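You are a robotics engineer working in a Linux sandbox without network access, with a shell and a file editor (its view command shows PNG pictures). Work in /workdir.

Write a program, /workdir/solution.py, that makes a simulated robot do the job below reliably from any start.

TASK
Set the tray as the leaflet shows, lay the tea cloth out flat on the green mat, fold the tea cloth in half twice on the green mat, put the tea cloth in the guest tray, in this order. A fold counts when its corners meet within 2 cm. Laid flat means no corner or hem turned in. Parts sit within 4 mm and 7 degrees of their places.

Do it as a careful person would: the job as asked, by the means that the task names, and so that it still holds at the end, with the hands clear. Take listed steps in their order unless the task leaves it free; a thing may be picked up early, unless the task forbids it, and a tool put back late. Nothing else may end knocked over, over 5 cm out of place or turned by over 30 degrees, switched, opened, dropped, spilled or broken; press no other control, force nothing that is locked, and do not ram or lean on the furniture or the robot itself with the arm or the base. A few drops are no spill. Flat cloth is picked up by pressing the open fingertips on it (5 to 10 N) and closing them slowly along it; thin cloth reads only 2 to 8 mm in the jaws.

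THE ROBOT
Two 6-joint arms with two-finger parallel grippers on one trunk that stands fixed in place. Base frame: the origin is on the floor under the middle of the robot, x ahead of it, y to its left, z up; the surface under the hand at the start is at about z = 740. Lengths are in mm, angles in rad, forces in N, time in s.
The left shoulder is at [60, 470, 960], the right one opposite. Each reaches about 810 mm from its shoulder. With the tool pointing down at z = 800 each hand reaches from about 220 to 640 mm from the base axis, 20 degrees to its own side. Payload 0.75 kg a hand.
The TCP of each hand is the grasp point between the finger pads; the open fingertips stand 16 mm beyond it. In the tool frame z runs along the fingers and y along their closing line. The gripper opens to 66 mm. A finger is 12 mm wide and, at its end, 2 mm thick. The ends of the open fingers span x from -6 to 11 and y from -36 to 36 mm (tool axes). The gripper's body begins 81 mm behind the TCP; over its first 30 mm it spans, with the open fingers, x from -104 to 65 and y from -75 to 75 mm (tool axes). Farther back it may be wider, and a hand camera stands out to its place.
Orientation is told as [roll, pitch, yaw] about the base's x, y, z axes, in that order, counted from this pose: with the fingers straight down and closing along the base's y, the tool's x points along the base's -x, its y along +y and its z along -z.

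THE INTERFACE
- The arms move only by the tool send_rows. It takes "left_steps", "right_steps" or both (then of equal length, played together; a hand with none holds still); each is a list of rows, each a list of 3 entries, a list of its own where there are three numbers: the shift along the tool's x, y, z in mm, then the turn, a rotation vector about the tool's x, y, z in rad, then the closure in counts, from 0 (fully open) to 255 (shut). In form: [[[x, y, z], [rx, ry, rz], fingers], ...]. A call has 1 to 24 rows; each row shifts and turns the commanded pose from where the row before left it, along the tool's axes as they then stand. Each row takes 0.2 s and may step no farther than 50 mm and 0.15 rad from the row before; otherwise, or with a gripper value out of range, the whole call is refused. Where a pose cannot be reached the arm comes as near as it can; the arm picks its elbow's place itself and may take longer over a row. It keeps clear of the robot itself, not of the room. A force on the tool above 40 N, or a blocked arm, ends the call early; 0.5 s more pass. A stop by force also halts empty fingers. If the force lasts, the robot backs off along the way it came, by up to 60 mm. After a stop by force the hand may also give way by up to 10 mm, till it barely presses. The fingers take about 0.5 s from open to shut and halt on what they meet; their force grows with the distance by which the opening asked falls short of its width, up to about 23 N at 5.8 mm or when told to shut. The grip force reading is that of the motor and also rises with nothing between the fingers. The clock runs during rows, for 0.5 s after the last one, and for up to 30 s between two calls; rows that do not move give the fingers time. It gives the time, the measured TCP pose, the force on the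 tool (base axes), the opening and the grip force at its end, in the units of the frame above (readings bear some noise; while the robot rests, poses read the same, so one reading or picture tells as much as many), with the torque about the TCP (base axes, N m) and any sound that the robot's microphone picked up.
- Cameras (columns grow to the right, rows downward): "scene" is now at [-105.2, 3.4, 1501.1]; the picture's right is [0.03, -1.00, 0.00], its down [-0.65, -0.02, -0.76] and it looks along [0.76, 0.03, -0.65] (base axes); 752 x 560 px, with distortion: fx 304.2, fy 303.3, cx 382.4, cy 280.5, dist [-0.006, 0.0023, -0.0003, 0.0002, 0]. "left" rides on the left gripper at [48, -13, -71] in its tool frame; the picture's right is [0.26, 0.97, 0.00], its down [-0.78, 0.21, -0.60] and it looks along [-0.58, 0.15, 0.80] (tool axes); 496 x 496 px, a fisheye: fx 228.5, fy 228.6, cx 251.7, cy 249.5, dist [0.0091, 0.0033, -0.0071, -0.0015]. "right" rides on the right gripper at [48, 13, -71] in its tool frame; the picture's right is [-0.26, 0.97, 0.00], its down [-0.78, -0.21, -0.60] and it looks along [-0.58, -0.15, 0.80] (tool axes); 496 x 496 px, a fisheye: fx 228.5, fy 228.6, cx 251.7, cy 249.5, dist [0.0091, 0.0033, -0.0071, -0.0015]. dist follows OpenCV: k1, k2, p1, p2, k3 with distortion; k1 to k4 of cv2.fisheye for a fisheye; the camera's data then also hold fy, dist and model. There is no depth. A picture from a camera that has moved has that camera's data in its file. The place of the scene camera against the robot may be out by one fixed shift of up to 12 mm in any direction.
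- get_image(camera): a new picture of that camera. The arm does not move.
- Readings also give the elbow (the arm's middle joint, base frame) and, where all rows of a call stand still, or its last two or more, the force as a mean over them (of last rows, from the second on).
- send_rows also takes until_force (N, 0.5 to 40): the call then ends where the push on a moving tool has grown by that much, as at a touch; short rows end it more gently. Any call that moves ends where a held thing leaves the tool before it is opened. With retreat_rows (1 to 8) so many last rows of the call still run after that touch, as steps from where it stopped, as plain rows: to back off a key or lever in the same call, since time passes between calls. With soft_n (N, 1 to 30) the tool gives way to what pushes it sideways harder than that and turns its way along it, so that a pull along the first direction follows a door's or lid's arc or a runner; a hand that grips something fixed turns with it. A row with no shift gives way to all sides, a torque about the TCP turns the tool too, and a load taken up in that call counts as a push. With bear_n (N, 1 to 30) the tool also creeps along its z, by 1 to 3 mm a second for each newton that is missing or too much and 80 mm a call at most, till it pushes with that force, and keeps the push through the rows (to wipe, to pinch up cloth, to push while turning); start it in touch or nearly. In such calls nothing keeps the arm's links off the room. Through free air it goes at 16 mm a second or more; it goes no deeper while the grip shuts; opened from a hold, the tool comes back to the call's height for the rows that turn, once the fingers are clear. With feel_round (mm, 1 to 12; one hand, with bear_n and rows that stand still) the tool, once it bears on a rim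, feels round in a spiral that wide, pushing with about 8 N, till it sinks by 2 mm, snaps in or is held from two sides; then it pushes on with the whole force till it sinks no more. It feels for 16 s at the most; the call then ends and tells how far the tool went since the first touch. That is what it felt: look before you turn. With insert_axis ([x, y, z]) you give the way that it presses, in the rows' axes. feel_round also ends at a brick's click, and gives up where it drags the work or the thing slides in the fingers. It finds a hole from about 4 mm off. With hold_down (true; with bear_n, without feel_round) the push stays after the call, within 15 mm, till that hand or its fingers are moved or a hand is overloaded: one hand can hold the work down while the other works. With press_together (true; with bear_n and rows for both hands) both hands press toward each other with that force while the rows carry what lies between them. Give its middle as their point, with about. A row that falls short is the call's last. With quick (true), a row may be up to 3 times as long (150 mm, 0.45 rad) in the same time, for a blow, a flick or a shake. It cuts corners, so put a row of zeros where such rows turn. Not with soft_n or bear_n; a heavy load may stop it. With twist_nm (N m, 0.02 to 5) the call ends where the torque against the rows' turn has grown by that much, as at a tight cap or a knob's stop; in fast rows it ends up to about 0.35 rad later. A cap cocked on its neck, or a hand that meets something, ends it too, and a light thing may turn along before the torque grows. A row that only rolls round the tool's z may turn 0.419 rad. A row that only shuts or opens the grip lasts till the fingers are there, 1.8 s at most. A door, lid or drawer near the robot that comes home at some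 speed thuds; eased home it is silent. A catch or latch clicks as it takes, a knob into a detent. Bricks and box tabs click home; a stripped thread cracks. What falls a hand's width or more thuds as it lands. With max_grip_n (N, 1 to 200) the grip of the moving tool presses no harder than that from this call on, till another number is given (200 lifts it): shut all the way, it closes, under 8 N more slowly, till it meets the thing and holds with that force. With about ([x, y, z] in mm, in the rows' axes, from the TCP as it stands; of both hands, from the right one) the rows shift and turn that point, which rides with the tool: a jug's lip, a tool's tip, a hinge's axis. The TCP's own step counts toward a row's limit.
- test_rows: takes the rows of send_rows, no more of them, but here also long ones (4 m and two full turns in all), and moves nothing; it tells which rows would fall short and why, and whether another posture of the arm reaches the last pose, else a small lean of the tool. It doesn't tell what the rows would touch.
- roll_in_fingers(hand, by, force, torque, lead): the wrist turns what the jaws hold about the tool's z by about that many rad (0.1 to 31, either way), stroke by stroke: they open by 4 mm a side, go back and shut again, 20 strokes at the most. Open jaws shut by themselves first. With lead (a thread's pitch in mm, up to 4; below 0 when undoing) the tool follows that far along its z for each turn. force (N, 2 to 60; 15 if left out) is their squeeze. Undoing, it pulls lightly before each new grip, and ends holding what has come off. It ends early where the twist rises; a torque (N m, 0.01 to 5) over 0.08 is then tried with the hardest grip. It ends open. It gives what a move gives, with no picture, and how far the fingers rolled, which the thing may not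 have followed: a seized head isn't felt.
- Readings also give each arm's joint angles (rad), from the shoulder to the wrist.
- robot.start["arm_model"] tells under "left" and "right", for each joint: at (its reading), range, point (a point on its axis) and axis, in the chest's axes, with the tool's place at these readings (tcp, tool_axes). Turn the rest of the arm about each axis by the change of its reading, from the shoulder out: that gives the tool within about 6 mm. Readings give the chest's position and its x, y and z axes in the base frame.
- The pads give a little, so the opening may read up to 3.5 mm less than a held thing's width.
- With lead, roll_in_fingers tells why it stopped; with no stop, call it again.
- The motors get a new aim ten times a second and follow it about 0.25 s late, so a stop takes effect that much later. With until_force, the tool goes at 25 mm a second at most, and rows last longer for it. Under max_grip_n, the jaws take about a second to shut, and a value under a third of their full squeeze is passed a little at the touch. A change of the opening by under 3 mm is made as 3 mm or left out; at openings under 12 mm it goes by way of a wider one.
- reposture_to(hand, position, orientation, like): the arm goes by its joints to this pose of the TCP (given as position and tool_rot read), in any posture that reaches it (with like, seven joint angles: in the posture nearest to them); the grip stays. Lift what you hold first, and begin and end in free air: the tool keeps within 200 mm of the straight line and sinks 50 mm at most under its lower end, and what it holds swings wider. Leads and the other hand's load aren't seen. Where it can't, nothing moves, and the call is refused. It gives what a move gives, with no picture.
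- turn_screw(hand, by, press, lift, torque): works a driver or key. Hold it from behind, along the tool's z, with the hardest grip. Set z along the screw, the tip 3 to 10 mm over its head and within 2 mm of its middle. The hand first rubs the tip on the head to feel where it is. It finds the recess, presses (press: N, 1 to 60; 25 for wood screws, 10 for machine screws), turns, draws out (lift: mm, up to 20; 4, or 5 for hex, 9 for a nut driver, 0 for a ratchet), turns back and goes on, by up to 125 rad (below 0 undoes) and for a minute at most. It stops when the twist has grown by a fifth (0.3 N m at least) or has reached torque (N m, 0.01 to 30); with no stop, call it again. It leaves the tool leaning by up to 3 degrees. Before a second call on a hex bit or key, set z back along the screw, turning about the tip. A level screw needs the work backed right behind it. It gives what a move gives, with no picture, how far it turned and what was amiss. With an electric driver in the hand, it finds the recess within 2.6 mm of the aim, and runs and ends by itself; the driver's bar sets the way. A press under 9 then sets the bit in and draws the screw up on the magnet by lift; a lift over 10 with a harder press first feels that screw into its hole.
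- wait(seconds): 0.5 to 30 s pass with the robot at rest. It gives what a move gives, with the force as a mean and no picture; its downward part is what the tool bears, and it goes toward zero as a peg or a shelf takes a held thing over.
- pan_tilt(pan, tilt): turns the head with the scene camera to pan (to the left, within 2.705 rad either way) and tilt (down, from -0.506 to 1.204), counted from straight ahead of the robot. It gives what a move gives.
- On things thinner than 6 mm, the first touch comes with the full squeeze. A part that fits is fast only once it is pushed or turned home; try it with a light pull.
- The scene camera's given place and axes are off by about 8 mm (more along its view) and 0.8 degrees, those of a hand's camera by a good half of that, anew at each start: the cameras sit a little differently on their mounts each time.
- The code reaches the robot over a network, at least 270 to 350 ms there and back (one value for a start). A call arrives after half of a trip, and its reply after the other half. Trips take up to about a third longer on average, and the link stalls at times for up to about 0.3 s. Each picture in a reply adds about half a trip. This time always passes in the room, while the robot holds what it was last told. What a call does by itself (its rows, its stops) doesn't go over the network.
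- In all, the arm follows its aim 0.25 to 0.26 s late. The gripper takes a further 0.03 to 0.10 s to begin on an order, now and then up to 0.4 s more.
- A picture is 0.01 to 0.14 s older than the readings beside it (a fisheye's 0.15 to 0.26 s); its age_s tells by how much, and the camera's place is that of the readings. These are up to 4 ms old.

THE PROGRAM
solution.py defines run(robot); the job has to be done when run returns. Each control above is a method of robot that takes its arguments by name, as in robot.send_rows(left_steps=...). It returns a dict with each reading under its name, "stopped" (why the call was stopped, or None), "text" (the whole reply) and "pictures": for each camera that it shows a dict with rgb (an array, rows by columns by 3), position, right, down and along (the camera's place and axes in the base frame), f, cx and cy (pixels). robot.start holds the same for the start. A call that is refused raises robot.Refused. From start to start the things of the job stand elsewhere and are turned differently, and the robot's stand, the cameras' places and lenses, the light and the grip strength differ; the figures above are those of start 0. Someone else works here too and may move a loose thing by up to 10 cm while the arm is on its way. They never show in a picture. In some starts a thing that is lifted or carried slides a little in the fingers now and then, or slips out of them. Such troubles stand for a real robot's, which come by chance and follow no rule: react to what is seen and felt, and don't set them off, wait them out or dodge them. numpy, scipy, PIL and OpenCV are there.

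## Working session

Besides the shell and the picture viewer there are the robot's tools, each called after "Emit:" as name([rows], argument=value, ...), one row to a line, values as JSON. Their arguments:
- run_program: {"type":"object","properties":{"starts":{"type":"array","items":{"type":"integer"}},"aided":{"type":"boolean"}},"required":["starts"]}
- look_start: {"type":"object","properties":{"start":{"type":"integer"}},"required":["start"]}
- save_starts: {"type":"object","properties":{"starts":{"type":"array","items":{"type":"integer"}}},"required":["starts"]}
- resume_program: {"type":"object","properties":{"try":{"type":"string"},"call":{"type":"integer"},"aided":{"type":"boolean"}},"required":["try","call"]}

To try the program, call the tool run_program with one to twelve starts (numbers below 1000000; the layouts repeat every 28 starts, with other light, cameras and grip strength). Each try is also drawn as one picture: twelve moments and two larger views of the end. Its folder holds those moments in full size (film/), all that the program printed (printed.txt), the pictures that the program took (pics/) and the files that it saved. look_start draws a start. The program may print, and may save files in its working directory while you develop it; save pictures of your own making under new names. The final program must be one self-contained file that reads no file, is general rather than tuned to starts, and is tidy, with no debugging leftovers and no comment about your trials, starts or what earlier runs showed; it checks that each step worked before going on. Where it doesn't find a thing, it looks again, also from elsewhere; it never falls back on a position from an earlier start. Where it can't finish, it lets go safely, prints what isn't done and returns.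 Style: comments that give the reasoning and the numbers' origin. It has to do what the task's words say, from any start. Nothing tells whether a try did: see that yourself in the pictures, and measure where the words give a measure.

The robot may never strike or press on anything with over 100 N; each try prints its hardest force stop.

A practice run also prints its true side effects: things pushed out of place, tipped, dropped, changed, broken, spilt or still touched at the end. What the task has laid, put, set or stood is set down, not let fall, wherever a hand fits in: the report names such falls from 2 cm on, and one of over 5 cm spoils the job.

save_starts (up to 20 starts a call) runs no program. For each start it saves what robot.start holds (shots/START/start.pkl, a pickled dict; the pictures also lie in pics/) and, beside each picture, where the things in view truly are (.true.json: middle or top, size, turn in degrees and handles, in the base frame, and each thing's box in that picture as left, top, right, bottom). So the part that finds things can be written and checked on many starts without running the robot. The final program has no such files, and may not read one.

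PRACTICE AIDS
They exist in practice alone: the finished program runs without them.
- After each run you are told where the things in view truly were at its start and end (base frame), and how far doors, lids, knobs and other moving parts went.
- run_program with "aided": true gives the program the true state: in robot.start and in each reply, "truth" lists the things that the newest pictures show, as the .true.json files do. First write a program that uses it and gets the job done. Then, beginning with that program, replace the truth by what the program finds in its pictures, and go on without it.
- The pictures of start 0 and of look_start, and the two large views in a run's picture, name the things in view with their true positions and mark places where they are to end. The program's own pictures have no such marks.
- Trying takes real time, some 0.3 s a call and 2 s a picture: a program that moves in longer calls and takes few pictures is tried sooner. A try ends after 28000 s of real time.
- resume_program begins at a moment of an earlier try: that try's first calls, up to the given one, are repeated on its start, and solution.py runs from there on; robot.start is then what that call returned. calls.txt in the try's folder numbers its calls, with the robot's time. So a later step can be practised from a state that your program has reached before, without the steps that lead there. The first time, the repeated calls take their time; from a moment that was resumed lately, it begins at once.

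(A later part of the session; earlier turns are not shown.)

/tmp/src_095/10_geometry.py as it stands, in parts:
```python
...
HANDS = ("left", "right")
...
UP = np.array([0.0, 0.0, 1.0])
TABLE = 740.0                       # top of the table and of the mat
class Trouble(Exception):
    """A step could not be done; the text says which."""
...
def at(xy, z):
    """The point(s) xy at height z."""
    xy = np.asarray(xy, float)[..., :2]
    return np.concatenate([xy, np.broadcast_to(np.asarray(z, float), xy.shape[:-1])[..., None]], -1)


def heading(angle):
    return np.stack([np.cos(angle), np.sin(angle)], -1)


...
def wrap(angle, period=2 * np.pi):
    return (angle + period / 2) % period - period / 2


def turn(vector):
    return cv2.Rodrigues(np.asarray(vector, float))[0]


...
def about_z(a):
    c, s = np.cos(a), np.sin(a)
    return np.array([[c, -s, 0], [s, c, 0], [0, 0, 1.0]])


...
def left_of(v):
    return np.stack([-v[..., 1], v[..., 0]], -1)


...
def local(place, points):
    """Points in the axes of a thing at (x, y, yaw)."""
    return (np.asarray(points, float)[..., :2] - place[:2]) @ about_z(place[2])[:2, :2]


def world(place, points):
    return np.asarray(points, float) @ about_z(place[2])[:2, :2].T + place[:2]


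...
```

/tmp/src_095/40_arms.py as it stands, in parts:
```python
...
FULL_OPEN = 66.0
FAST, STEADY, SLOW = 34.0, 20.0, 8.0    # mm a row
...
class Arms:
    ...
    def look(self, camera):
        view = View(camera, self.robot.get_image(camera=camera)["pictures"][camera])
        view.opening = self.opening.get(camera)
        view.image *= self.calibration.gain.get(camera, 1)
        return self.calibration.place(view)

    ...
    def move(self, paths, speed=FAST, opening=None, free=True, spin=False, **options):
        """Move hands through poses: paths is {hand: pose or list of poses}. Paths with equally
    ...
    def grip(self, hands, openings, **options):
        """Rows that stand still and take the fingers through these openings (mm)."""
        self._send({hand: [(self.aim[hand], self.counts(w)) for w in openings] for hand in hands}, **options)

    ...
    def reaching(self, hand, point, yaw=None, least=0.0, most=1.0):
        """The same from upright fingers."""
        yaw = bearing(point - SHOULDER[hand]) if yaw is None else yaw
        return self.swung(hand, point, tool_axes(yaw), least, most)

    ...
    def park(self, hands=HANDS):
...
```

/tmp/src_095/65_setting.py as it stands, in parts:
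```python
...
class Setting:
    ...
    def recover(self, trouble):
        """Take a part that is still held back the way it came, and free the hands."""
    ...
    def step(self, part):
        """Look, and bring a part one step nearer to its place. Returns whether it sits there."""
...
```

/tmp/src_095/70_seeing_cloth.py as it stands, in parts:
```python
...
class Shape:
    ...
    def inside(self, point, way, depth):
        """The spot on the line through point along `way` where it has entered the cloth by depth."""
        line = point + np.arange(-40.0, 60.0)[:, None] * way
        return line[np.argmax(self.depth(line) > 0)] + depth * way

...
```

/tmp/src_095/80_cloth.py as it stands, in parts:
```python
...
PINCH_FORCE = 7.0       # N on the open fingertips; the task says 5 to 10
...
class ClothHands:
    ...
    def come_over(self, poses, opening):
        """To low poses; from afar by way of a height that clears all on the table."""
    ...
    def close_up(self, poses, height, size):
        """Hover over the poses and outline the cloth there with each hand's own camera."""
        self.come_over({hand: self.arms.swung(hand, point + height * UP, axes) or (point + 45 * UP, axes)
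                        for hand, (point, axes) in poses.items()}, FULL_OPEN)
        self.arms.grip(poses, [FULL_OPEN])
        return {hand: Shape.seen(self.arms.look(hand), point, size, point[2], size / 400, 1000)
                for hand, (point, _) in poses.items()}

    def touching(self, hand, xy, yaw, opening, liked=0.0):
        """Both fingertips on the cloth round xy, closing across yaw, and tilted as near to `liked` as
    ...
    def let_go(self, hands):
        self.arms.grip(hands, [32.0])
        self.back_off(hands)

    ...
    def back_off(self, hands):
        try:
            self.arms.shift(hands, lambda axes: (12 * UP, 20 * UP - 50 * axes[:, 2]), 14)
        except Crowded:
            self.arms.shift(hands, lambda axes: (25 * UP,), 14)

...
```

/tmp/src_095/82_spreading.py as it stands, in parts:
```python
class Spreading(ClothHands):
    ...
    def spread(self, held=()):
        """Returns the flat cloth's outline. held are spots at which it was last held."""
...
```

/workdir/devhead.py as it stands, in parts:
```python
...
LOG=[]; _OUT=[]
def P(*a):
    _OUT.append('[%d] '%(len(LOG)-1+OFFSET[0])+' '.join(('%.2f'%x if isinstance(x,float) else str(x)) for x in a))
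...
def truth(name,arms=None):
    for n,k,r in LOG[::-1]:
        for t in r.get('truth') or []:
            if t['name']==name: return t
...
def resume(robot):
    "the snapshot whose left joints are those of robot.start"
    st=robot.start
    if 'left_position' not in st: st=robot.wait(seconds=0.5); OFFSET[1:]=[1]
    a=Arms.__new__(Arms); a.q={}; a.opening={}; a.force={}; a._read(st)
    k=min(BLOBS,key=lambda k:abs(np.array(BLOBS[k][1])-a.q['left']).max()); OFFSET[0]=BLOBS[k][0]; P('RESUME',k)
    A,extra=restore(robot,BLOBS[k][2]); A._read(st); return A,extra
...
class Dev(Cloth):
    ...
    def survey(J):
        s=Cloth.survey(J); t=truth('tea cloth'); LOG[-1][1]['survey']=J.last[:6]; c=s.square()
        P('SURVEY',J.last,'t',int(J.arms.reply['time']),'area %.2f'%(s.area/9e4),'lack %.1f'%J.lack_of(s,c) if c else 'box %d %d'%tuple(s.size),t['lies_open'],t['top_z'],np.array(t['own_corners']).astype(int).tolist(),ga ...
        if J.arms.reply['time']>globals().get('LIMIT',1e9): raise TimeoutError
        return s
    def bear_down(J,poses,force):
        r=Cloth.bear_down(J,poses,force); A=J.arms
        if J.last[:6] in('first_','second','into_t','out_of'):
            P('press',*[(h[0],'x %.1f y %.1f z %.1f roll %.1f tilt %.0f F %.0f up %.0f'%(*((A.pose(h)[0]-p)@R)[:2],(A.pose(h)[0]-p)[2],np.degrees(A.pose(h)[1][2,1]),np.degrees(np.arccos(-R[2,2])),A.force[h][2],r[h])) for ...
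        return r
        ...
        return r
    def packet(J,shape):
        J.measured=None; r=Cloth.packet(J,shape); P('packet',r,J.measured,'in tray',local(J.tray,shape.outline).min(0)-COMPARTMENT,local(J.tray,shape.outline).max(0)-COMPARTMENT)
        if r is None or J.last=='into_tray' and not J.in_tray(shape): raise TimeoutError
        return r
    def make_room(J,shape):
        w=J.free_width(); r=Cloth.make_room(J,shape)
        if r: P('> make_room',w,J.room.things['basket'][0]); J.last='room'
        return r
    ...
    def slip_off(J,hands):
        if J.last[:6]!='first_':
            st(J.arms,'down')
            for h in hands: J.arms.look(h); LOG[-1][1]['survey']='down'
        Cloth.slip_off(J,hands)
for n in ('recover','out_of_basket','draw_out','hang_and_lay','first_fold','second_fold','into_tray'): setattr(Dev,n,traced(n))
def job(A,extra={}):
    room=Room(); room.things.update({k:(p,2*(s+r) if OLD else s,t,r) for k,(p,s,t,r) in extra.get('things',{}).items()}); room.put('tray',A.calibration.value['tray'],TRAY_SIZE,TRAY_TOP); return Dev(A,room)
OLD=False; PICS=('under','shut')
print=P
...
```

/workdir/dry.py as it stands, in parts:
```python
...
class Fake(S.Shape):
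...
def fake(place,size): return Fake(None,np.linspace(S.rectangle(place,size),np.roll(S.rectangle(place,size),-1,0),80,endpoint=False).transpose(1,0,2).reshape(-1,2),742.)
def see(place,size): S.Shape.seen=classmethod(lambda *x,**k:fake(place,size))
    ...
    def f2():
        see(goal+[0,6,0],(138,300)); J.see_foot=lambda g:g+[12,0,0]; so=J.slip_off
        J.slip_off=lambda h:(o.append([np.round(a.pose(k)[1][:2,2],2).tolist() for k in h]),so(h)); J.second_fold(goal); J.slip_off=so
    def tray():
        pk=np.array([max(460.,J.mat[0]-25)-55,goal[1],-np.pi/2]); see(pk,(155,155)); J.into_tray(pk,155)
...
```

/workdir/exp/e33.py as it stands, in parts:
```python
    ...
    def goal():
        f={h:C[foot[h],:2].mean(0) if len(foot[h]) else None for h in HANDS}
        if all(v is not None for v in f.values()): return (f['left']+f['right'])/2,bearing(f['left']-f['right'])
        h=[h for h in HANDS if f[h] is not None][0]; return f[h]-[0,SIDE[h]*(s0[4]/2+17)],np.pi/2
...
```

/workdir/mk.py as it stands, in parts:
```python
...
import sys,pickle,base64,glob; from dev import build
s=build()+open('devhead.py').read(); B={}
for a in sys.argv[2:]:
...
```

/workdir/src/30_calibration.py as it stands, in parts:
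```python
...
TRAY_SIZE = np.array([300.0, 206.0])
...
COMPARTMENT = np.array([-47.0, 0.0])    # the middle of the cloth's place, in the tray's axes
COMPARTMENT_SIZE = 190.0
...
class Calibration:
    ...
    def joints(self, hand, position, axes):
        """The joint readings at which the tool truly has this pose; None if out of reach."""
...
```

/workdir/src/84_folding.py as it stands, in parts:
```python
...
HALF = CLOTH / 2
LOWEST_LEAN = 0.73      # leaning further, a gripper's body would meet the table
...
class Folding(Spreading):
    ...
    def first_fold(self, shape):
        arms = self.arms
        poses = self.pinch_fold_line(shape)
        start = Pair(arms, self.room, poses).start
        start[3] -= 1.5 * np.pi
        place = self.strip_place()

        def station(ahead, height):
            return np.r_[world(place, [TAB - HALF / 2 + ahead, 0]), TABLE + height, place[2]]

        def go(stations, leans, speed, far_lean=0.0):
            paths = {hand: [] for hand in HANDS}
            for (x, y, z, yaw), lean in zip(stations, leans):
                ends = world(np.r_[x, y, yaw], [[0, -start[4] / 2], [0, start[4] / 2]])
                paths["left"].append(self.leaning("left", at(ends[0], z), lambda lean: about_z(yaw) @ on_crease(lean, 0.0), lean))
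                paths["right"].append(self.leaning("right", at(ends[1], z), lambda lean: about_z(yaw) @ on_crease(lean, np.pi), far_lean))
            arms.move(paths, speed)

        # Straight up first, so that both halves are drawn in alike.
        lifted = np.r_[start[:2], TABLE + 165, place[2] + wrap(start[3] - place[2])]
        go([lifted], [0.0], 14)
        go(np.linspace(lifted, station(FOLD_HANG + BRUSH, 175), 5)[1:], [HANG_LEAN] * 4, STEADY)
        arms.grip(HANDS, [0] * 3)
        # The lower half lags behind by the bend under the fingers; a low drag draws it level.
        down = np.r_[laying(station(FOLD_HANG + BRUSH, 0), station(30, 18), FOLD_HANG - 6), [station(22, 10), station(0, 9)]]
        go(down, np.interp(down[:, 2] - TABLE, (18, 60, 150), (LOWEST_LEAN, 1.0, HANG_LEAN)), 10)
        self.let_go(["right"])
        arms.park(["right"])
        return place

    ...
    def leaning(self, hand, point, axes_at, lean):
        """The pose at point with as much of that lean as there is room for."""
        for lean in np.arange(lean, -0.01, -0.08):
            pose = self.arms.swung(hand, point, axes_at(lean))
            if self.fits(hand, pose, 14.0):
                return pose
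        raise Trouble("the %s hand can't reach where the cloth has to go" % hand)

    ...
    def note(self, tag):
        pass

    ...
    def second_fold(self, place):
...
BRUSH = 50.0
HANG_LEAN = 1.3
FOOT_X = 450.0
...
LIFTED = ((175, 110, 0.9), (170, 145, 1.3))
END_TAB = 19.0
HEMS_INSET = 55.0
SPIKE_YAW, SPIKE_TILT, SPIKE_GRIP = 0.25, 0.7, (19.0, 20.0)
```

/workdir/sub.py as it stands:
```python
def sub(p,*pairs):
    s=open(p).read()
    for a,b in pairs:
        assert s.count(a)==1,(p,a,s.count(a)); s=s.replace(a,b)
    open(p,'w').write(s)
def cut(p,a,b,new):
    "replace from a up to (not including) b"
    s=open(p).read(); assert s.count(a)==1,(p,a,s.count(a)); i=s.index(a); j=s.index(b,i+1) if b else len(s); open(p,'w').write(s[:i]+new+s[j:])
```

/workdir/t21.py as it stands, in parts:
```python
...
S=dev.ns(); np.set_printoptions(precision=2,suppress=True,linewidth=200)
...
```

View /workdir/v/a.png

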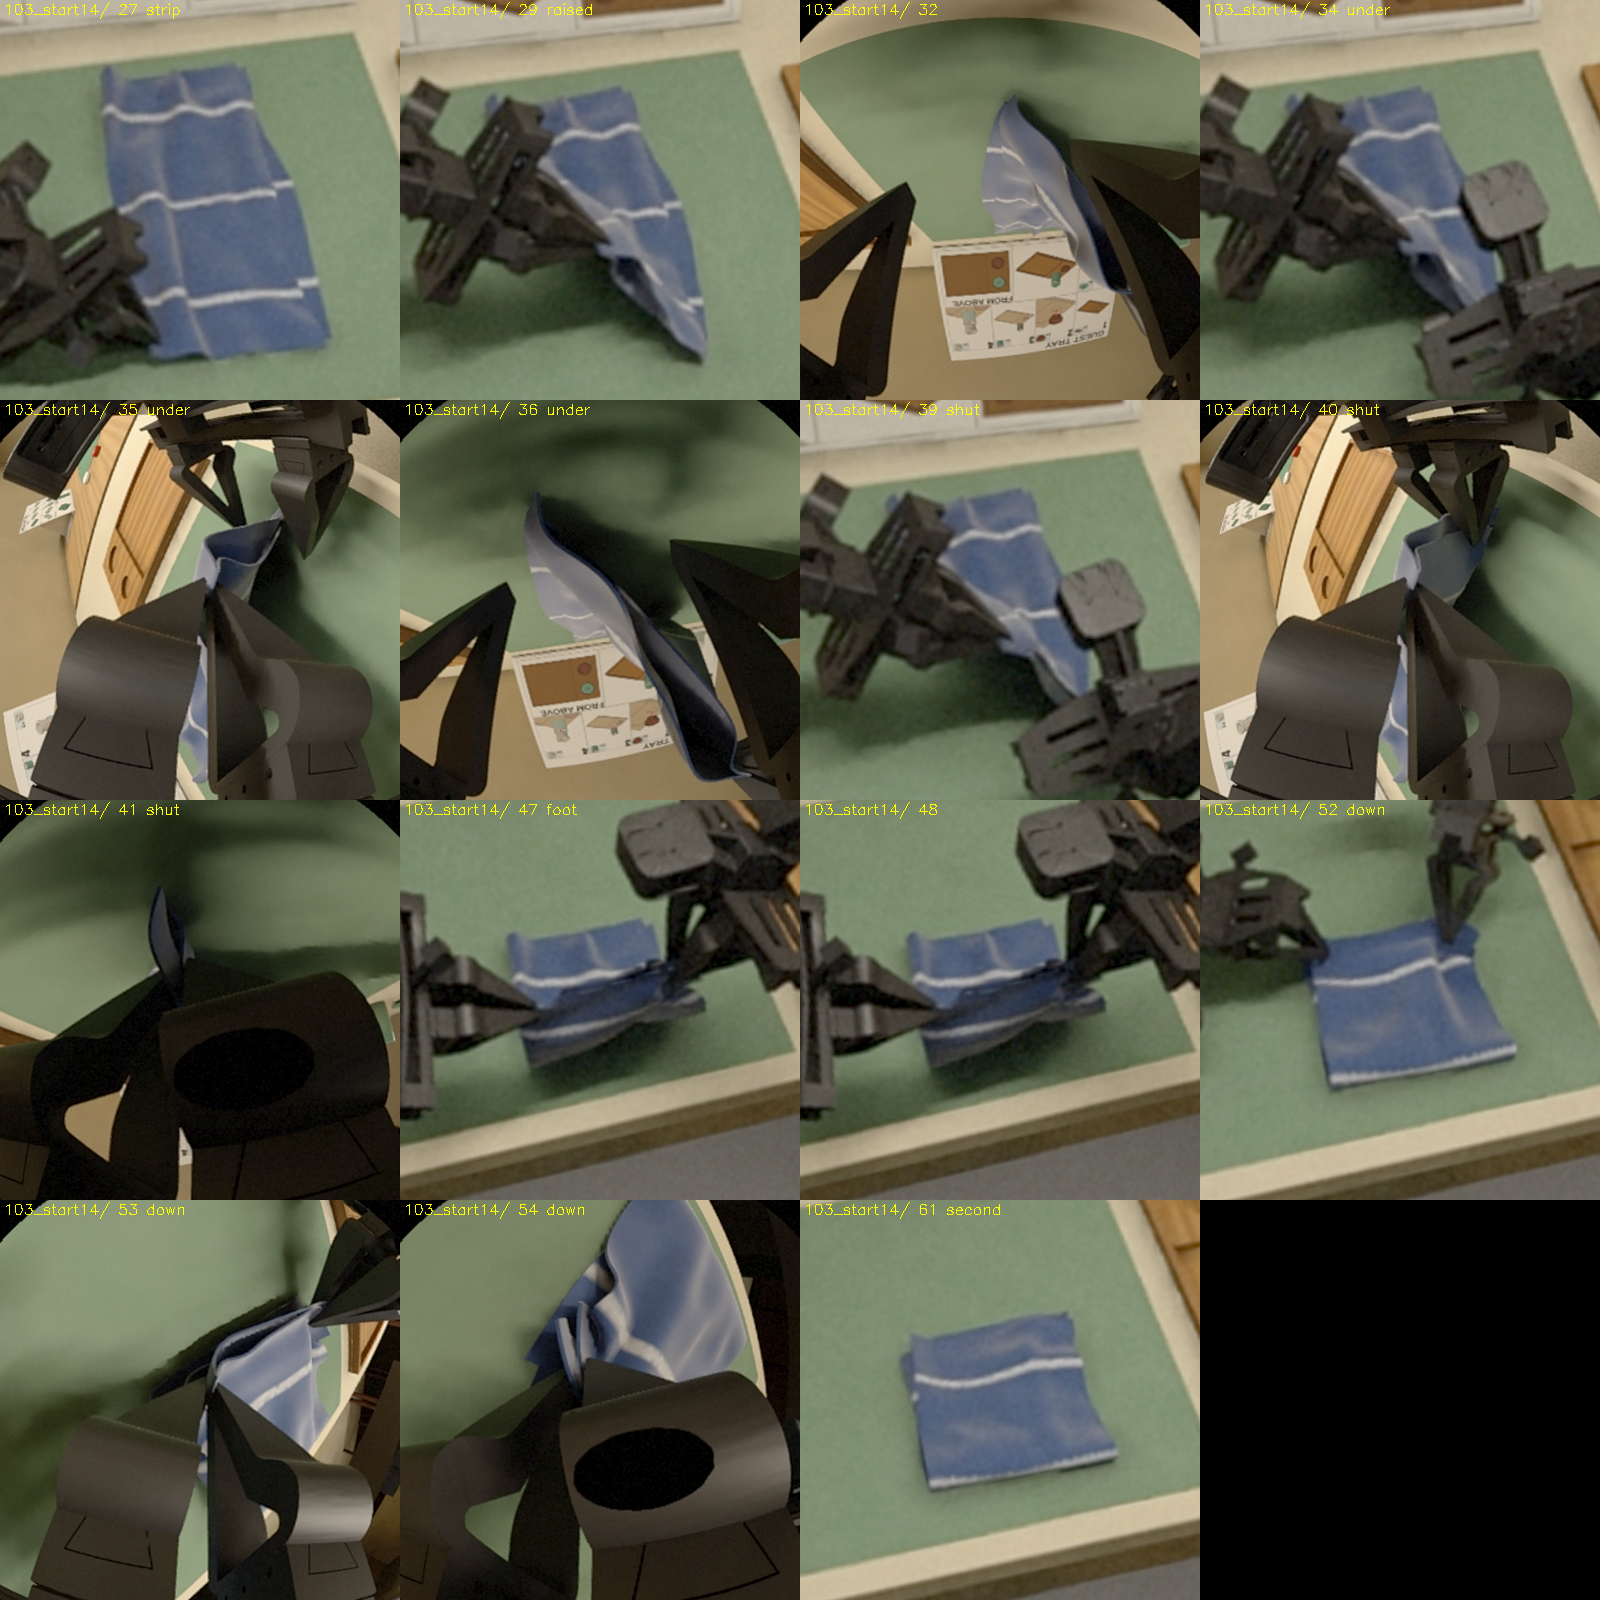

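```bash
cd /workdir
cp -r src /tmp/src_103; sed -n '/    def pinch_edges/,/^    def [a-z_]*(self, [a-z]/p' /tmp/src_091/8*.py | head -50; grep -n "EDGE_" /tmp/src_091/*.py | tail -3; sed -n '/    def turn_strip/,/    def take_curl/p' /tmp/src_095/84_folding.py | head -50; cat src/50_room.py; cat dry.py; cat src/10_geometry.py | sed -n 1,110p
```

```text
    def pinch_edges(self, poses, inward, thickness):
        """Pinch layers of that thickness astride their edge. The inner finger stays and pins them, so
        they can't shift on each other; the outer one sweeps them up. For that it has to reach down to
        the mat, so the hands are rolled toward it."""
        def rolled(pose, opening, height=0.0):
            roll = turn(at(-left_of(inward), 0.0) * thickness / max(opening, 20.0))
            return pose[0] + at((EDGE_GRIP - opening) / 2 * inward, height), roll @ pose[1]

        arms = self.arms
        self.come_over({hand: rolled(pose, EDGE_GRIP, 30.0) for hand, pose in poses.items()}, EDGE_GRIP)
        heights = self.bear_down({hand: rolled(pose, EDGE_GRIP) for hand, pose in poses.items()}, EDGE_FORCE)
        arms.move({hand: rolled(pose, 14.0, heights[hand]) for hand, pose in poses.items()}, 2.8, (EDGE_GRIP, 14.0), free=False)
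        arms.grip(poses, [0, 0])
        poses = {hand: (rolled(pose, 14.0)[0], pose[1]) for hand, pose in poses.items()}
        arms.move({hand: (point + 20 * UP, axes) for hand, (point, axes) in poses.items()}, SLOW)
        return poses

    def end_poses(self, edges, yaw):
/tmp/src_091/84_folding.py:143:        poses = {hand: self.touching(hand, edges[hand] + (EDGE_DEPTH - EDGE_GRIP / 2) * heading(yaw),
/tmp/src_091/84_folding.py:144:                                     yaw + SIDE[hand] * np.pi / 2, EDGE_GRIP, -0.32) for hand in HANDS}
/tmp/src_091/86_cloth.py:21:            pose = self.touching("right", edge + (EDGE_DEPTH - EDGE_GRIP / 2) * inward, place[2], EDGE_GRIP)
    def turn_strip(self, place, goal):
        """Stroke it round with a hand near each end, on the side that goes ahead."""
        places = np.linspace(place, goal, 8)
        for step in places[1:-1]:       # the corners swing out, and have to pass the basket
            for _ in range(12):
                step[1] -= 5 * (self.room.beside("basket", outline_of(step, STRIP)).min() < 4)
        way = np.sign(goal[2] - place[2])
        for count, along, ahead, hands in product((8, 5), (100, 85, 70), (30, 15), (HANDS, HANDS[::-1])):
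            # The fingers part a little on the way, to keep the strip taut.
            spread = np.linspace(along, along + 3, count)
            if self.stroke({hand: [world(step, [-s * way * ahead, s * y]) for step, y in zip(places, spread)]
                            for hand, s in zip(hands, (1, -1))}):
                return
        raise Trouble("there is no room to turn the strip")

    def take_curl(self, place):


# --------------------------------------------------------------- obstacles

BASKET_SIZE = np.array([184.0, 204.0])
BASKET_ROUNDING = 25.0
BASKET_TOP = TABLE + 30.0
BASKET_FLOOR = TABLE + 5.0
LEAFLET_TOP = TABLE + 270.0
SPARE = {"basket": 6.0}     # known from the scene camera alone, and light enough to be swept away


# The gripper as boxes in its tool frame, from its silhouettes: the fingers' rails, the block
# on its stalk, the camera, the motor with the wrist.
HAND_BOXES = np.array([[[-38, -77, -112], [30, 77, -64]], [[-116, -30, -138], [-30, 30, -94]],
                       [[28, -28, -112], [66, 28, -55]], [[-42, -42, -235], [46, 42, -110]]]) - TIP
HAND_BODY = np.concatenate([np.stack(np.meshgrid(*(np.linspace(a, b, 2 + int((b - a) / 24)) for a, b in box.T)), -1)
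                           .reshape(-1, 3) for box in HAND_BOXES])


def hand_points(opening):
    """Points all over a hand in its tool axes, counted from the fingertips' middle. A finger
    widens from 12 x 2 mm at its end to about 44 x 42 mm at the body."""
    fingers = [[x - TIP[0], s * (opening / 2 + y), -back] for back in (0, 8, 16, 26, 38, 52, 68, 84)
               for x in (max(-1.5 - 0.38 * back, -22), 3.5, min(8.5 + 0.2 * back, 22))
               for y in (0, 2 + back / 2) for s in (-1, 1)]
    return np.concatenate([HAND_BODY, fingers])


def hands_apart(poses):
    """The gap between the two grippers at these poses."""
    if norm(poses[0][0] - poses[1][0]) > 450:
        return 100.0
    gaps = []
    for (position, axes), (other, other_axes) in (poses, poses[::-1]):
        points = ((position + hand_points(50.0) @ axes.T - other) @ other_axes)[:, None]
        beyond = np.maximum(HAND_BOXES[:, 0] - points, points - HAND_BOXES[:, 1])
        gaps.append((norm(np.maximum(beyond, 0)) + np.minimum(beyond.max(-1), 0)).min())
    return min(*gaps, 100.0)


def beyond_box(points, size, rounding):
    """How far points lie outside a rectangle with rounded corners whose middle is the origin."""
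    beyond = abs(points) - size / 2 + rounding
    return norm(np.maximum(beyond, 0)) + np.minimum(beyond.max(-1), 0) - rounding


class Room:
    """What stands on the table, each thing as an upright box with rounded corners."""

    def __init__(self):
        self.things = {}
        self.put("deck", (-130, 0, 0), (600, 1600), 845.0)     # the robot's own, as the hand cameras show it

    def put(self, name, place, size, top, rounding=0.0):
        self.things[name] = np.array(place, float), np.array(size), top, rounding

    def beside(self, name, points):
        """How far points lie outside a thing, seen from above."""
        if name not in self.things:
            return np.full(np.shape(points)[:-1], np.inf)
        place, size, _, rounding = self.things[name]
        return beyond_box(local(place, points), size, rounding)

    def distance(self, points, skip=()):
        """The least gap between any of the points and any thing."""
        return min((np.maximum(self.beside(name, points) - SPARE.get(name, 0), points[..., 2] - thing[2]).min()
                    for name, thing in self.things.items() if name not in skip), default=np.inf)

    def clearance(self, pose, opening, skip=()):
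        """The gap that a hand leaves to the things, and its body to the table."""
        points = pose[0] + hand_points(opening) @ pose[1].T
        return min(self.distance(points, skip), points[:len(HAND_BODY), 2].min() - TABLE)

    def lift(self, points, skip=()):
        """How far points have to rise to pass 10 mm over all that lies within 12 mm of them."""
        return max(np.where(self.beside(name, points) < 12 + SPARE.get(name, 0), thing[2] + 10 - points[:, 2], 0).max()
                   for name, thing in self.things.items() if name not in skip)

    def find_basket(self, scene, tray):
        """Where a box of its size takes in most bamboo and least table. Cloth counts for nothing:
        it may hide the rim, and what it leaves in doubt stays as it was last seen."""
        plan = Plan(scene, (480, 150), (560, 1000), BASKET_TOP - 6, 2.0)    # its near wall shows as well
        elsewhere = (abs(local(tray, plan.grid)) < TRAY_SIZE / 2 + 30).all(-1) | (self.beside("leaflet", plan.grid) < 0)
        for table in plan.blobs(opened(is_table(plan.image), 5), 20000)[:1]:
            # The floor has bamboo's colour, too.
            elsewhere |= (plan.grid[..., 1] > table[:, 1].max()) | (plan.grid[..., 0] < table[:, 0].min())
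        bamboo = opened(is_bamboo(plan.image) & ~elsewhere, 2)
        votes = np.float32(bamboo) - (is_table(plan.image) | is_mat(plan.image) | elsewhere)
        patch = plan.scale * np.moveaxis(np.mgrid[-68:69, -68:69], 0, -1)
        fits = []
        for yaw in np.arange(0, np.pi, np.pi / 90):
            box = beyond_box(local(np.r_[0, 0, yaw], patch), BASKET_SIZE, BASKET_ROUNDING) < 0
            scores = cv2.filter2D(votes, -1, np.float32(box), borderType=cv2.BORDER_CONSTANT)
            if "basket" in self.things:
                last = self.things["basket"][0]
                scores -= np.minimum(8 * norm(plan.grid - last[:2]) + 600 * abs(wrap(yaw - last[2], np.pi)), 300)
            fits.append((scores.max(), np.r_[plan.grid.reshape(-1, 2)[scores.argmax()], yaw]))
        score, place = max(fits, key=lambda fit: fit[0])
        if score > 300:
            self.put("basket", place, BASKET_SIZE, BASKET_TOP, BASKET_ROUNDING)

    def find_leaflet(self, scene, mat):
        """The leaflet leans back from its foot, which is the near border of the big pale patch."""
        plan = Plan(scene, mat[:2] + [290, 0], (320, 900), TABLE, 2.0)
        for outline in plan.blobs(opened(is_pale(plan.image), 3), 15000)[:1]:
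            ys = np.unique(outline[:, 1])
            xs = np.array([outline[outline[:, 1] == y, 0].min() for y in ys])
            half = len(ys) // 2
            slope = np.median((xs[half:2 * half] - xs[:half]) / (ys[half:2 * half] - ys[:half]))
            foot = np.median(xs - slope * ys)
            ends = np.percentile(ys[abs(xs - slope * ys - foot) < 12], [0, 100])
            place = np.array([foot + slope * ends.mean(), ends.mean(), -np.arctan(slope)])
            self.put("leaflet", np.r_[world(place, [90, 0]), place[2]], (180, np.ptp(ends) + 10), LEAFLET_TOP)
"dry run: fake robot that goes where it is told"
from t21 import *
import time, sys
BASKETS=eval(open('exp/common2.py').read().split('BASKETS=')[1].split('\n')[0])
import json
def layout(n):
    f=glob.glob(f'shots/{n}/**/*scene.true.json',recursive=True)[0]; T=json.load(open(f)); T=T if isinstance(T,list) else T.get('things',T)
    return {t['name']:t for t in T}
def make(n,base=('085_start14/',113)):
    a,room=arms_at(*base); T=layout(n); m=np.array(T['green mat']['top'][:2],float)
    a.calibration.value=dict(a.calibration.value); a.calibration.value['mat']=np.r_[m,0.]; tr=np.r_[m+[-5,-330],0.]; a.calibration.value['tray']=tr
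    room=S.Room(); room.put('tray',tr,S.TRAY_SIZE,S.TRAY_TOP)
    room.put('mug',np.r_[S.world(tr,[103,-50]),0],(60,60),860.,30.); room.put('bowl',np.r_[S.world(tr,[103,50]),0],(60,60),780.,30.)
    room.put('leaflet',(690+90,m[1],0),(180,432),1010.)
    if 'bamboo basket' in T:
        b=T['bamboo basket']; room.put('basket',np.r_[b['centre'][:2] if 'centre' in b else b['middle'][:2],np.radians(b.get('turn_deg',b.get('turn',-90))+90)],(185,205),770.,25.)
    a.calls=0; a.rows=0
    def send(aims,**o):
        a.calls+=1; a.rows+=len(list(aims.values())[0])
        for h,s in aims.items():
            a.aim[h],a.closure[h]=s[-1]; q=a.aim[h]; a.q[h]=q+S.sag(h,q); a.opening[h]=2.3 if a.closure[h]==255 else 66*(1-a.closure[h]/255); a.force[h]=np.array([0,0,8.])
        return False
    a._send=send; a.look=lambda cam:None
    return S.Cloth(a,room)
class Fake(S.Shape):
    def _judge(s,c): c.striped=0
def fake(place,size): return Fake(None,np.linspace(S.rectangle(place,size),np.roll(S.rectangle(place,size),-1,0),80,endpoint=False).transpose(1,0,2).reshape(-1,2),742.)
def see(place,size): S.Shape.seen=classmethod(lambda *x,**k:fake(place,size))
if __name__=='__main__':
  for kv in sys.argv[2:]: exec(kv,S.__dict__)
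  for n in (eval(sys.argv[1]) if len(sys.argv)>1 else range(28)):
    J=make(n); a=J.arms; low,high=J.free_width(); o=[]; goal=J.strip_place()
    place=np.array([max(335.,J.mat[0]-165)+68,np.clip(45.0,*sorted([min(low+162,(low+high)/2),max(high-162,(low+high)/2)])),0.])
    def f1(): flat=np.r_[J.mat[0],(low+high)/2,0]; see(flat,(300,300)); lg=J.let_go; J.let_go=lambda h:(o.append([np.round(a.pose(k)[1][:2,2],2).tolist() for k in S.HANDS]),lg(h)); J.first_fold(fake(flat,(300,300))); f2()
    def f2():
        see(goal+[0,6,0],(138,300)); J.see_foot=lambda g:g+[12,0,0]; so=J.slip_off
        J.slip_off=lambda h:(o.append([np.round(a.pose(k)[1][:2,2],2).tolist() for k in h]),so(h)); J.second_fold(goal); J.slip_off=so
    def tray():
        pk=np.array([max(460.,J.mat[0]-25)-55,goal[1],-np.pi/2]); see(pk,(155,155)); J.into_tray(pk,155)
    for f in (f1,)+(tray,)*hasattr(S,'TRAYOK'):
        try: a.closure=dict.fromkeys(S.HANDS,0); a.park(); f(); a.park()
        except S.Trouble as t:
            import traceback; o.append((str(t),[f.name+':%d'%f.lineno for f in traceback.extract_tb(t.__traceback__)[2:]])); J=make(n); a=J.arms
    print(n,J.mat[:2],int(high-low),goal[1],o,flush=True)
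import re
from contextlib import suppress
from itertools import product

import cv2
import numpy as np
from scipy.optimize import least_squares
from scipy.spatial.transform import Rotation

HANDS = ("left", "right")
SIDE = {"left": 1.0, "right": -1.0}
UP = np.array([0.0, 0.0, 1.0])
TABLE = 740.0                       # top of the table and of the mat


class Trouble(Exception):
    """A step could not be done; the text says which."""


class Crowded(Trouble):
    def __init__(self):
        super().__init__("the hands would touch each other")


# ---------------------------------------------------------------- geometry

def unit(v):
    v = np.asarray(v, float)
    return v / (np.linalg.norm(v, axis=-1, keepdims=True) + 1e-12)


def norm(v):
    return np.linalg.norm(v, axis=-1)


def at(xy, z):
    """The point(s) xy at height z."""
    xy = np.asarray(xy, float)[..., :2]
    return np.concatenate([xy, np.broadcast_to(np.asarray(z, float), xy.shape[:-1])[..., None]], -1)


def heading(angle):
    return np.stack([np.cos(angle), np.sin(angle)], -1)


def bearing(v):
    return np.arctan2(v[..., 1], v[..., 0])


def wrap(angle, period=2 * np.pi):
    return (angle + period / 2) % period - period / 2


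def turn(vector):
    return cv2.Rodrigues(np.asarray(vector, float))[0]


def turn_of(matrix):
    return Rotation.from_matrix(matrix).as_rotvec()


def about_z(a):
    c, s = np.cos(a), np.sin(a)
    return np.array([[c, -s, 0], [s, c, 0], [0, 0, 1.0]])


def about_y(a):
    c, s = np.cos(a), np.sin(a)
    return np.array([[c, 0, s], [0, 1.0, 0], [-s, 0, c]])


def tool_axes(yaw, tilt=0.0, toward=None):
    """Tool axes: fingers down, the hand camera looking along yaw, then the fingers
    swung by tilt toward the bearing `toward` (yaw itself if left out)."""
    toward = yaw if toward is None else toward
    swing = turn(tilt * np.array([np.sin(toward), -np.cos(toward), 0.0]))
    return swing @ about_z(yaw) @ np.diag([-1.0, 1.0, -1.0])


def yaw_of(axes):
    return bearing(axes[:, 1]) - np.pi / 2


def left_of(v):
    return np.stack([-v[..., 1], v[..., 0]], -1)


def rectangle(place, size):
    """Corners, counter-clockwise from the near right, of a rectangle at (x, y, yaw)."""
    signs = np.array([[-1, -1], [1, -1], [1, 1], [-1, 1]]) * np.asarray(size) / 2
    return place[:2] + signs @ about_z(place[2])[:2, :2].T


def local(place, points):
    """Points in the axes of a thing at (x, y, yaw)."""
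    return (np.asarray(points, float)[..., :2] - place[:2]) @ about_z(place[2])[:2, :2]


def world(place, points):
    return np.asarray(points, float) @ about_z(place[2])[:2, :2].T + place[:2]


# -------------------------------------------------------------- kinematics
# Lengths are those of robot.start["arm_model"] with all joints at zero. The
# reading's third joint is fixed and left out; the left arm's roll joints count
# the other way round.

SHOULDER = {"left": np.array([60.0, 470.0, 960.0]), "right": np.array([60.0, -470.0, 960.0])}
JOINT_SIGN = {"left": np.array([-1.0, 1, 1, -1, 1, -1]), "right": np.ones(6)}
UPPER_ARM = np.array([59.6, 0.0, 300.0])
```

```bash
cd /workdir && cat > src/86_cloth.py <<'E'


# ------------------------------------------------- the cloth from start to end
# A packet's place has its x from the second crease to the open edges.

PACKET_TOP = 4.0                    # four layers under a fingertip
EDGE_GRIP, EDGE_DEPTH = 40.0, 28.0  # the opening astride an edge, and how far in the inner finger stands


class Cloth(Folding):

    def packet(self, shape, yaw):
        """The place, near that yaw, of a cloth that lies neatly folded twice; else None."""
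        self.measured = shape.size, shape.area / HALF ** 2
        if (abs(shape.size - 157) < 22).all() and shape.area > 0.85 * HALF ** 2:
            return np.r_[shape.place[:2], yaw + wrap(shape.place[2] - yaw, np.pi / 2)]
        return None

    def compartment(self):
        """The packet's place in the tray."""
        return np.r_[world(self.tray, COMPARTMENT), self.tray[2] + np.pi / 2]

    def in_tray(self, shape):
        return (abs(local(self.compartment(), shape.outline)) < COMPARTMENT_SIZE / 2 + 4).all()

    def slide_packet(self, place, goal):
        """Press the open fingertips on its middle and take it along: the layers cling to each other."""
        shares = np.linspace(0, 1, 7)[:, None]
        places = place + np.minimum(shares * [2, 2, 1], 1) * (goal - place)
        for hand, twist in product(HANDS[::-1], np.array([0, -0.5, 0.5, 1]) * np.pi):
            path = [self.touching(hand, step[:2], step[2] + twist, FULL_OPEN) for step in places]
            if all(path) and np.ptp([self.arms.joints(hand, pose)[5] for pose in path]) < 2.5:
                break
        else:
            raise Trouble("there is no room to move the folded cloth")
        start = path[0][0] + PACKET_TOP * UP, path[0][1]
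        self.come_over({hand: (start[0] + 35 * UP, start[1])}, FULL_OPEN)
        height = PACKET_TOP + self.bear_down({hand: start}, PINCH_FORCE)[hand]
        self.arms.move({hand: [(point + height * UP, axes) for point, axes in path]}, SLOW, free=False)
        self.back_off([hand])

    def pinch_crease(self, place):
        """Pinch the middle of the second crease, which wraps all layers. The inner finger stays and pins
        them; the outer one is rolled down to the mat and sweeps the edge up. Returns the pose."""
        arms, inward = self.arms, heading(place[2])

        def astride(edge):
            pose = self.touching("right", edge + (EDGE_DEPTH - EDGE_GRIP / 2) * inward, place[2] - np.pi / 2, EDGE_GRIP)
            if pose is None:
                raise Trouble("there is no room to pinch the folded cloth")
            return pose

        def rolled(opening, height):
            roll = turn(at(-left_of(inward), 0.0) * PACKET_TOP / max(opening, 20.0))
            return {"right": (point + at((EDGE_GRIP - opening) / 2 * inward, height), roll @ axes)}

        point, axes = astride(world(place, [-HALF / 2, 0]))
        near = self.close_up({"right": (point + PACKET_TOP * UP, axes)}, 70.0, 200.0)["right"]
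        if near is None:
            raise Trouble("the folded cloth is not where it was")
        point, axes = astride(near.inside(world(place, [-HALF / 2, 0]), inward, 0.0))
        self.come_over(rolled(EDGE_GRIP, 30.0), EDGE_GRIP)
        height = self.bear_down(rolled(EDGE_GRIP, 1.0), PINCH_FORCE + 2)["right"]
        arms.move(rolled(14.0, 1.0 + height), 2.8, (EDGE_GRIP, 14.0), free=False)
        arms.grip(["right"], [0, 0])
        point = rolled(14.0, 20.0)["right"][0]
        arms.move({"right": (point, axes)}, SLOW)
        self.note("tab")
        if arms.opening["right"] < 2.8:
            raise Trouble("the folded cloth could not be pinched")
        return point, axes

    def into_tray(self, place):
        """Draw the packet over the rim with its crease ahead. Lifted clear, it would fall open."""
        arms, box = self.arms, self.compartment()
        start, axes = self.pinch_crease(place)
        axes = about_z(wrap(box[2] - place[2])) @ axes
        first = local(box, start)[0]
        arms.move({"right": [self.leaning("right", at(world(box, [x, 0]), TABLE + height),
                                          lambda lean: turn(at(-lean * left_of(heading(box[2])), 0.0)) @ axes, lean)
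                             for x, height, lean in ((first - 20, 35, 0.35), *STOW)]}, 10)
        self.slip_off(["right"])

    def fold_and_stow(self):
        """Each round takes the next step and looks at what came of it. A fold that has gone awry is
        opened again by laying the cloth out anew."""
        yaw = None      # of the packet, once there is one
        for _ in range(ROUNDS):
            try:
                if yaw is None:
                    self.second_fold(self.first_fold(self.spread()))
                    yaw = 0.0
                shape = self.survey()
                place, box = self.packet(shape, yaw), self.compartment()
                if place is None:
                    yaw = None
                    raise Trouble("the tea cloth is not folded neatly")
                if self.in_tray(shape):
                    return
                along, across = local(box, place[:2])
                if along < HALF / 2:
                    self.slide_packet(place, box - np.r_[8 * heading(box[2]), 0])
                elif abs(across) > 15 or abs(box[2] - place[2]) > 0.15:
                    # As it turns, its corners reach out by 110 mm and must pass the rim.
                    self.slide_packet(place, np.r_[world(box, [max(along, TRAY_SIZE[1] / 2 + 125), 0]), box[2]])
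                    yaw = box[2]
                else:
                    self.into_tray(place)
            except Trouble as trouble:
                self.recover(trouble)
        raise Trouble("the tea cloth is not folded and in the tray")


ROUNDS = 20
STOW = ((95, 52, 0.6), (0, 45, 0.72), (-60, 22, 0.72))
E
python3 - <<'E'
from sub import *
sub('src/84_folding.py',('END_TAB = 19.0','END_TAB = 33.0'),('HEMS_INSET = 55.0','HEMS_INSET = 46.0'),('(LOWEST_LEAN, 1.0, HANG_LEAN)','(LOWEST_LEAN, (LOWEST_LEAN + HANG_LEAN) / 2, HANG_LEAN)'))
cut('devhead.py','    def packet(J,shape):','    def make_room','''    def packet(J,shape,yaw):
        J.measured=None; r=Cloth.packet(J,shape,yaw); b=J.compartment(); P('packet',r,J.measured,'in tray',local(b,shape.outline).min(0),local(b,shape.outline).max(0))
        for h in CLOSE:
            tip=truth('tea cloth')['own_corners'][0]; J.arms.move({h:J.arms.reaching(h,at(np.array(tip)+[-25,-25,0],830.),.8)},opening=66.); J.arms.grip([h],[66.]); J.arms.look(h); LOG[-1][1]['survey']='close'
        if r is None and STOP: raise TimeoutError
        return r
''')
sub('devhead.py',("'second_fold','into_tray'):","'second_fold','into_tray','slide_packet'):"),("OLD=False;","OLD=False; CLOSE=(); STOP=True;"))
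cut('dry.py','    def tray():','    for f in (f1,)','''    def tray():
        pk=np.array([max(460.,J.mat[0]-25)-70,goal[1]-20,0.]); box=J.compartment(); g=np.r_[S.world(box,[max(S.local(box,pk[:2])[0],228),0]),box[2]]; J.slide_packet(pk,g); a.park(); see(g,(155,155)); a.park(); so=J.slip_off
        J.slip_off=lambda h:(o.append([np.round(a.pose(k)[1][:2,2],2).tolist() for k in h]),so(h)); J.into_tray(g); a.park(); J.slide_packet(box+[10,10,.1],box)
''')
sub('dry.py',("(f1,)+(tray,)*hasattr(S,'TRAYOK')","(f1,tray)"),("else 66*(1-","else 66*(1-"),("a.opening[h]=2.3 if","a.opening[h]=(4. if f is tray else 2.3) if"),("J.first_fold(fake(flat,(300,300))); f2()","J.see_tips=lambda v,e,w:e; J.first_fold(fake(flat,(300,300))); f2()"))
E
cat > exp/e71.py <<'E'
@harness
def run(robot):
    A,extra=resume(robot); J=job(A,extra); J.fold_and_stow()
E
time python3 dry.py '(14,9,2,23,7,15)' 2>&1 | grep -v left\'
```

```text
14 [465. -70.] 400 -100.0 [[[0.01, -0.67], [0.43, 0.34]], [[-0.0, -0.66], [-0.59, 0.32]], [[0.02, 0.38]]]
9 [465.  30.] 394 -85.0 [[[0.01, -0.67], [0.49, 0.39]], [[-0.0, -0.66], [-0.57, 0.34]], [[0.01, 0.39]]]
2 [415.  80.] 310 -35.0 [("the right hand can't reach where the cloth has to go", ['first_fold:2189', 'go:2179', 'leaning:2205']), [[0.01, 0.39]]]
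23 [ 415. -170.] 346 -184.0 [("the left hand can't reach where the cloth has to go", ['first_fold:2185', 'go:2178', 'leaning:2205']), [[0.01, 0.38]]]
7 [515. -70.] 400 -100.0 [[[0.01, -0.67], [0.43, 0.34]], [[-0.01, -0.66], [-0.48, 0.4]], [[0.02, 0.38]]]
15 [ 415. -120.] 400 -100.0 [[[0.01, -0.67], [0.43, 0.34]], [[-0.0, -0.66], [-0.59, 0.32]], [[0.02, 0.38]]]
real	0m5.739s
user	0m5.128s
sys	0m0.304s
```

```bash
cd /workdir && python3 - <<'E'
from sub import *
sub('src/86_cloth.py',('(-60, 22, 0.72)','(-60, 26, 0.72)'))
sub('src/84_folding.py',('(LOWEST_LEAN, (LOWEST_LEAN + HANG_LEAN) / 2, HANG_LEAN)','(LAID_LEAN, (LAID_LEAN + HANG_LEAN) / 2, HANG_LEAN)'),('HANG_LEAN = 1.3','HANG_LEAN, LAID_LEAN = 0.2, 0.2'),
('''        self.let_go(["right"])
        arms.park(["right"])
''','''        self.note("laid")
        self.let_go(["right"])
        arms.park(["right"])
'''))
E
python3 dry.py '(14,)' 2>&1 | grep -v left\'; ./b.sh e71 'OLD=True' 085_start14:87
```

```text
14 [465. -70.] 400 -100.0 [('the hands would touch each other', ['first_fold:2189', 'go:2180', 'move:679']), [[-0.01, 0.66]]]
```

Emit:
resume_program(try="085_start14", call=87, aided=true)

```text
start 14: the program ran to its end; ended at 2365 s after 813 calls; force stops 0; side effects: gt cloth on the floor; gt basket was pushed out of place; picture: runs/104_start14/film.png
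truly, at the start (base frame, mm): drip bowl middle [545.0, 394.0, 755.0], turned 175.0 degrees; tea mug middle [604.0, 204.0, 777.0], turned -75.0 degrees; tea infuser middle [726.0, 281.0, 764.0], turned 142.0 degrees; mug lid middle [609.0, 306.0, 754.0], turned -152.0 degrees; tea cloth middle [392.0, 307.0, 760.0], its own corners [[312.0, 383.0, 750.0], [327.0, 214.0, 749.0], [462.0, 222.0, 745.0], [467.0, 399.0, 745.0]], 32% lying open; green mat top [465.0, -70.0, 740.0], turned -90.0 degrees; tray top [413.0, -400.0, 746.0], turned -90.0 degrees; bamboo basket middle [394.0, 307.0, 755.0], turned -87.0 degrees
truly, at the end (base frame, mm): drip bowl middle [545.0, 394.0, 755.0], turned 175.0 degrees; tea mug middle [604.0, 204.0, 777.0], turned -75.0 degrees; tea infuser middle [726.0, 281.0, 764.0], turned 142.0 degrees; mug lid middle [609.0, 306.0, 754.0], turned -152.0 degrees; tea cloth middle [333.0, 602.0, 7.0], its own corners [[373.0, 423.0, 11.0], [223.0, 575.0, 23.0], [263.0, 785.0, 2.0], [467.0, 645.0, 24.0]], 59% lying open; green mat top [465.0, -70.0, 740.0], turned -90.0 degrees; tray top [413.0, -400.0, 746.0], turned -90.0 degrees; guest tray middle [460.0, -400.0, 748.0], turned 180.0 degrees
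```

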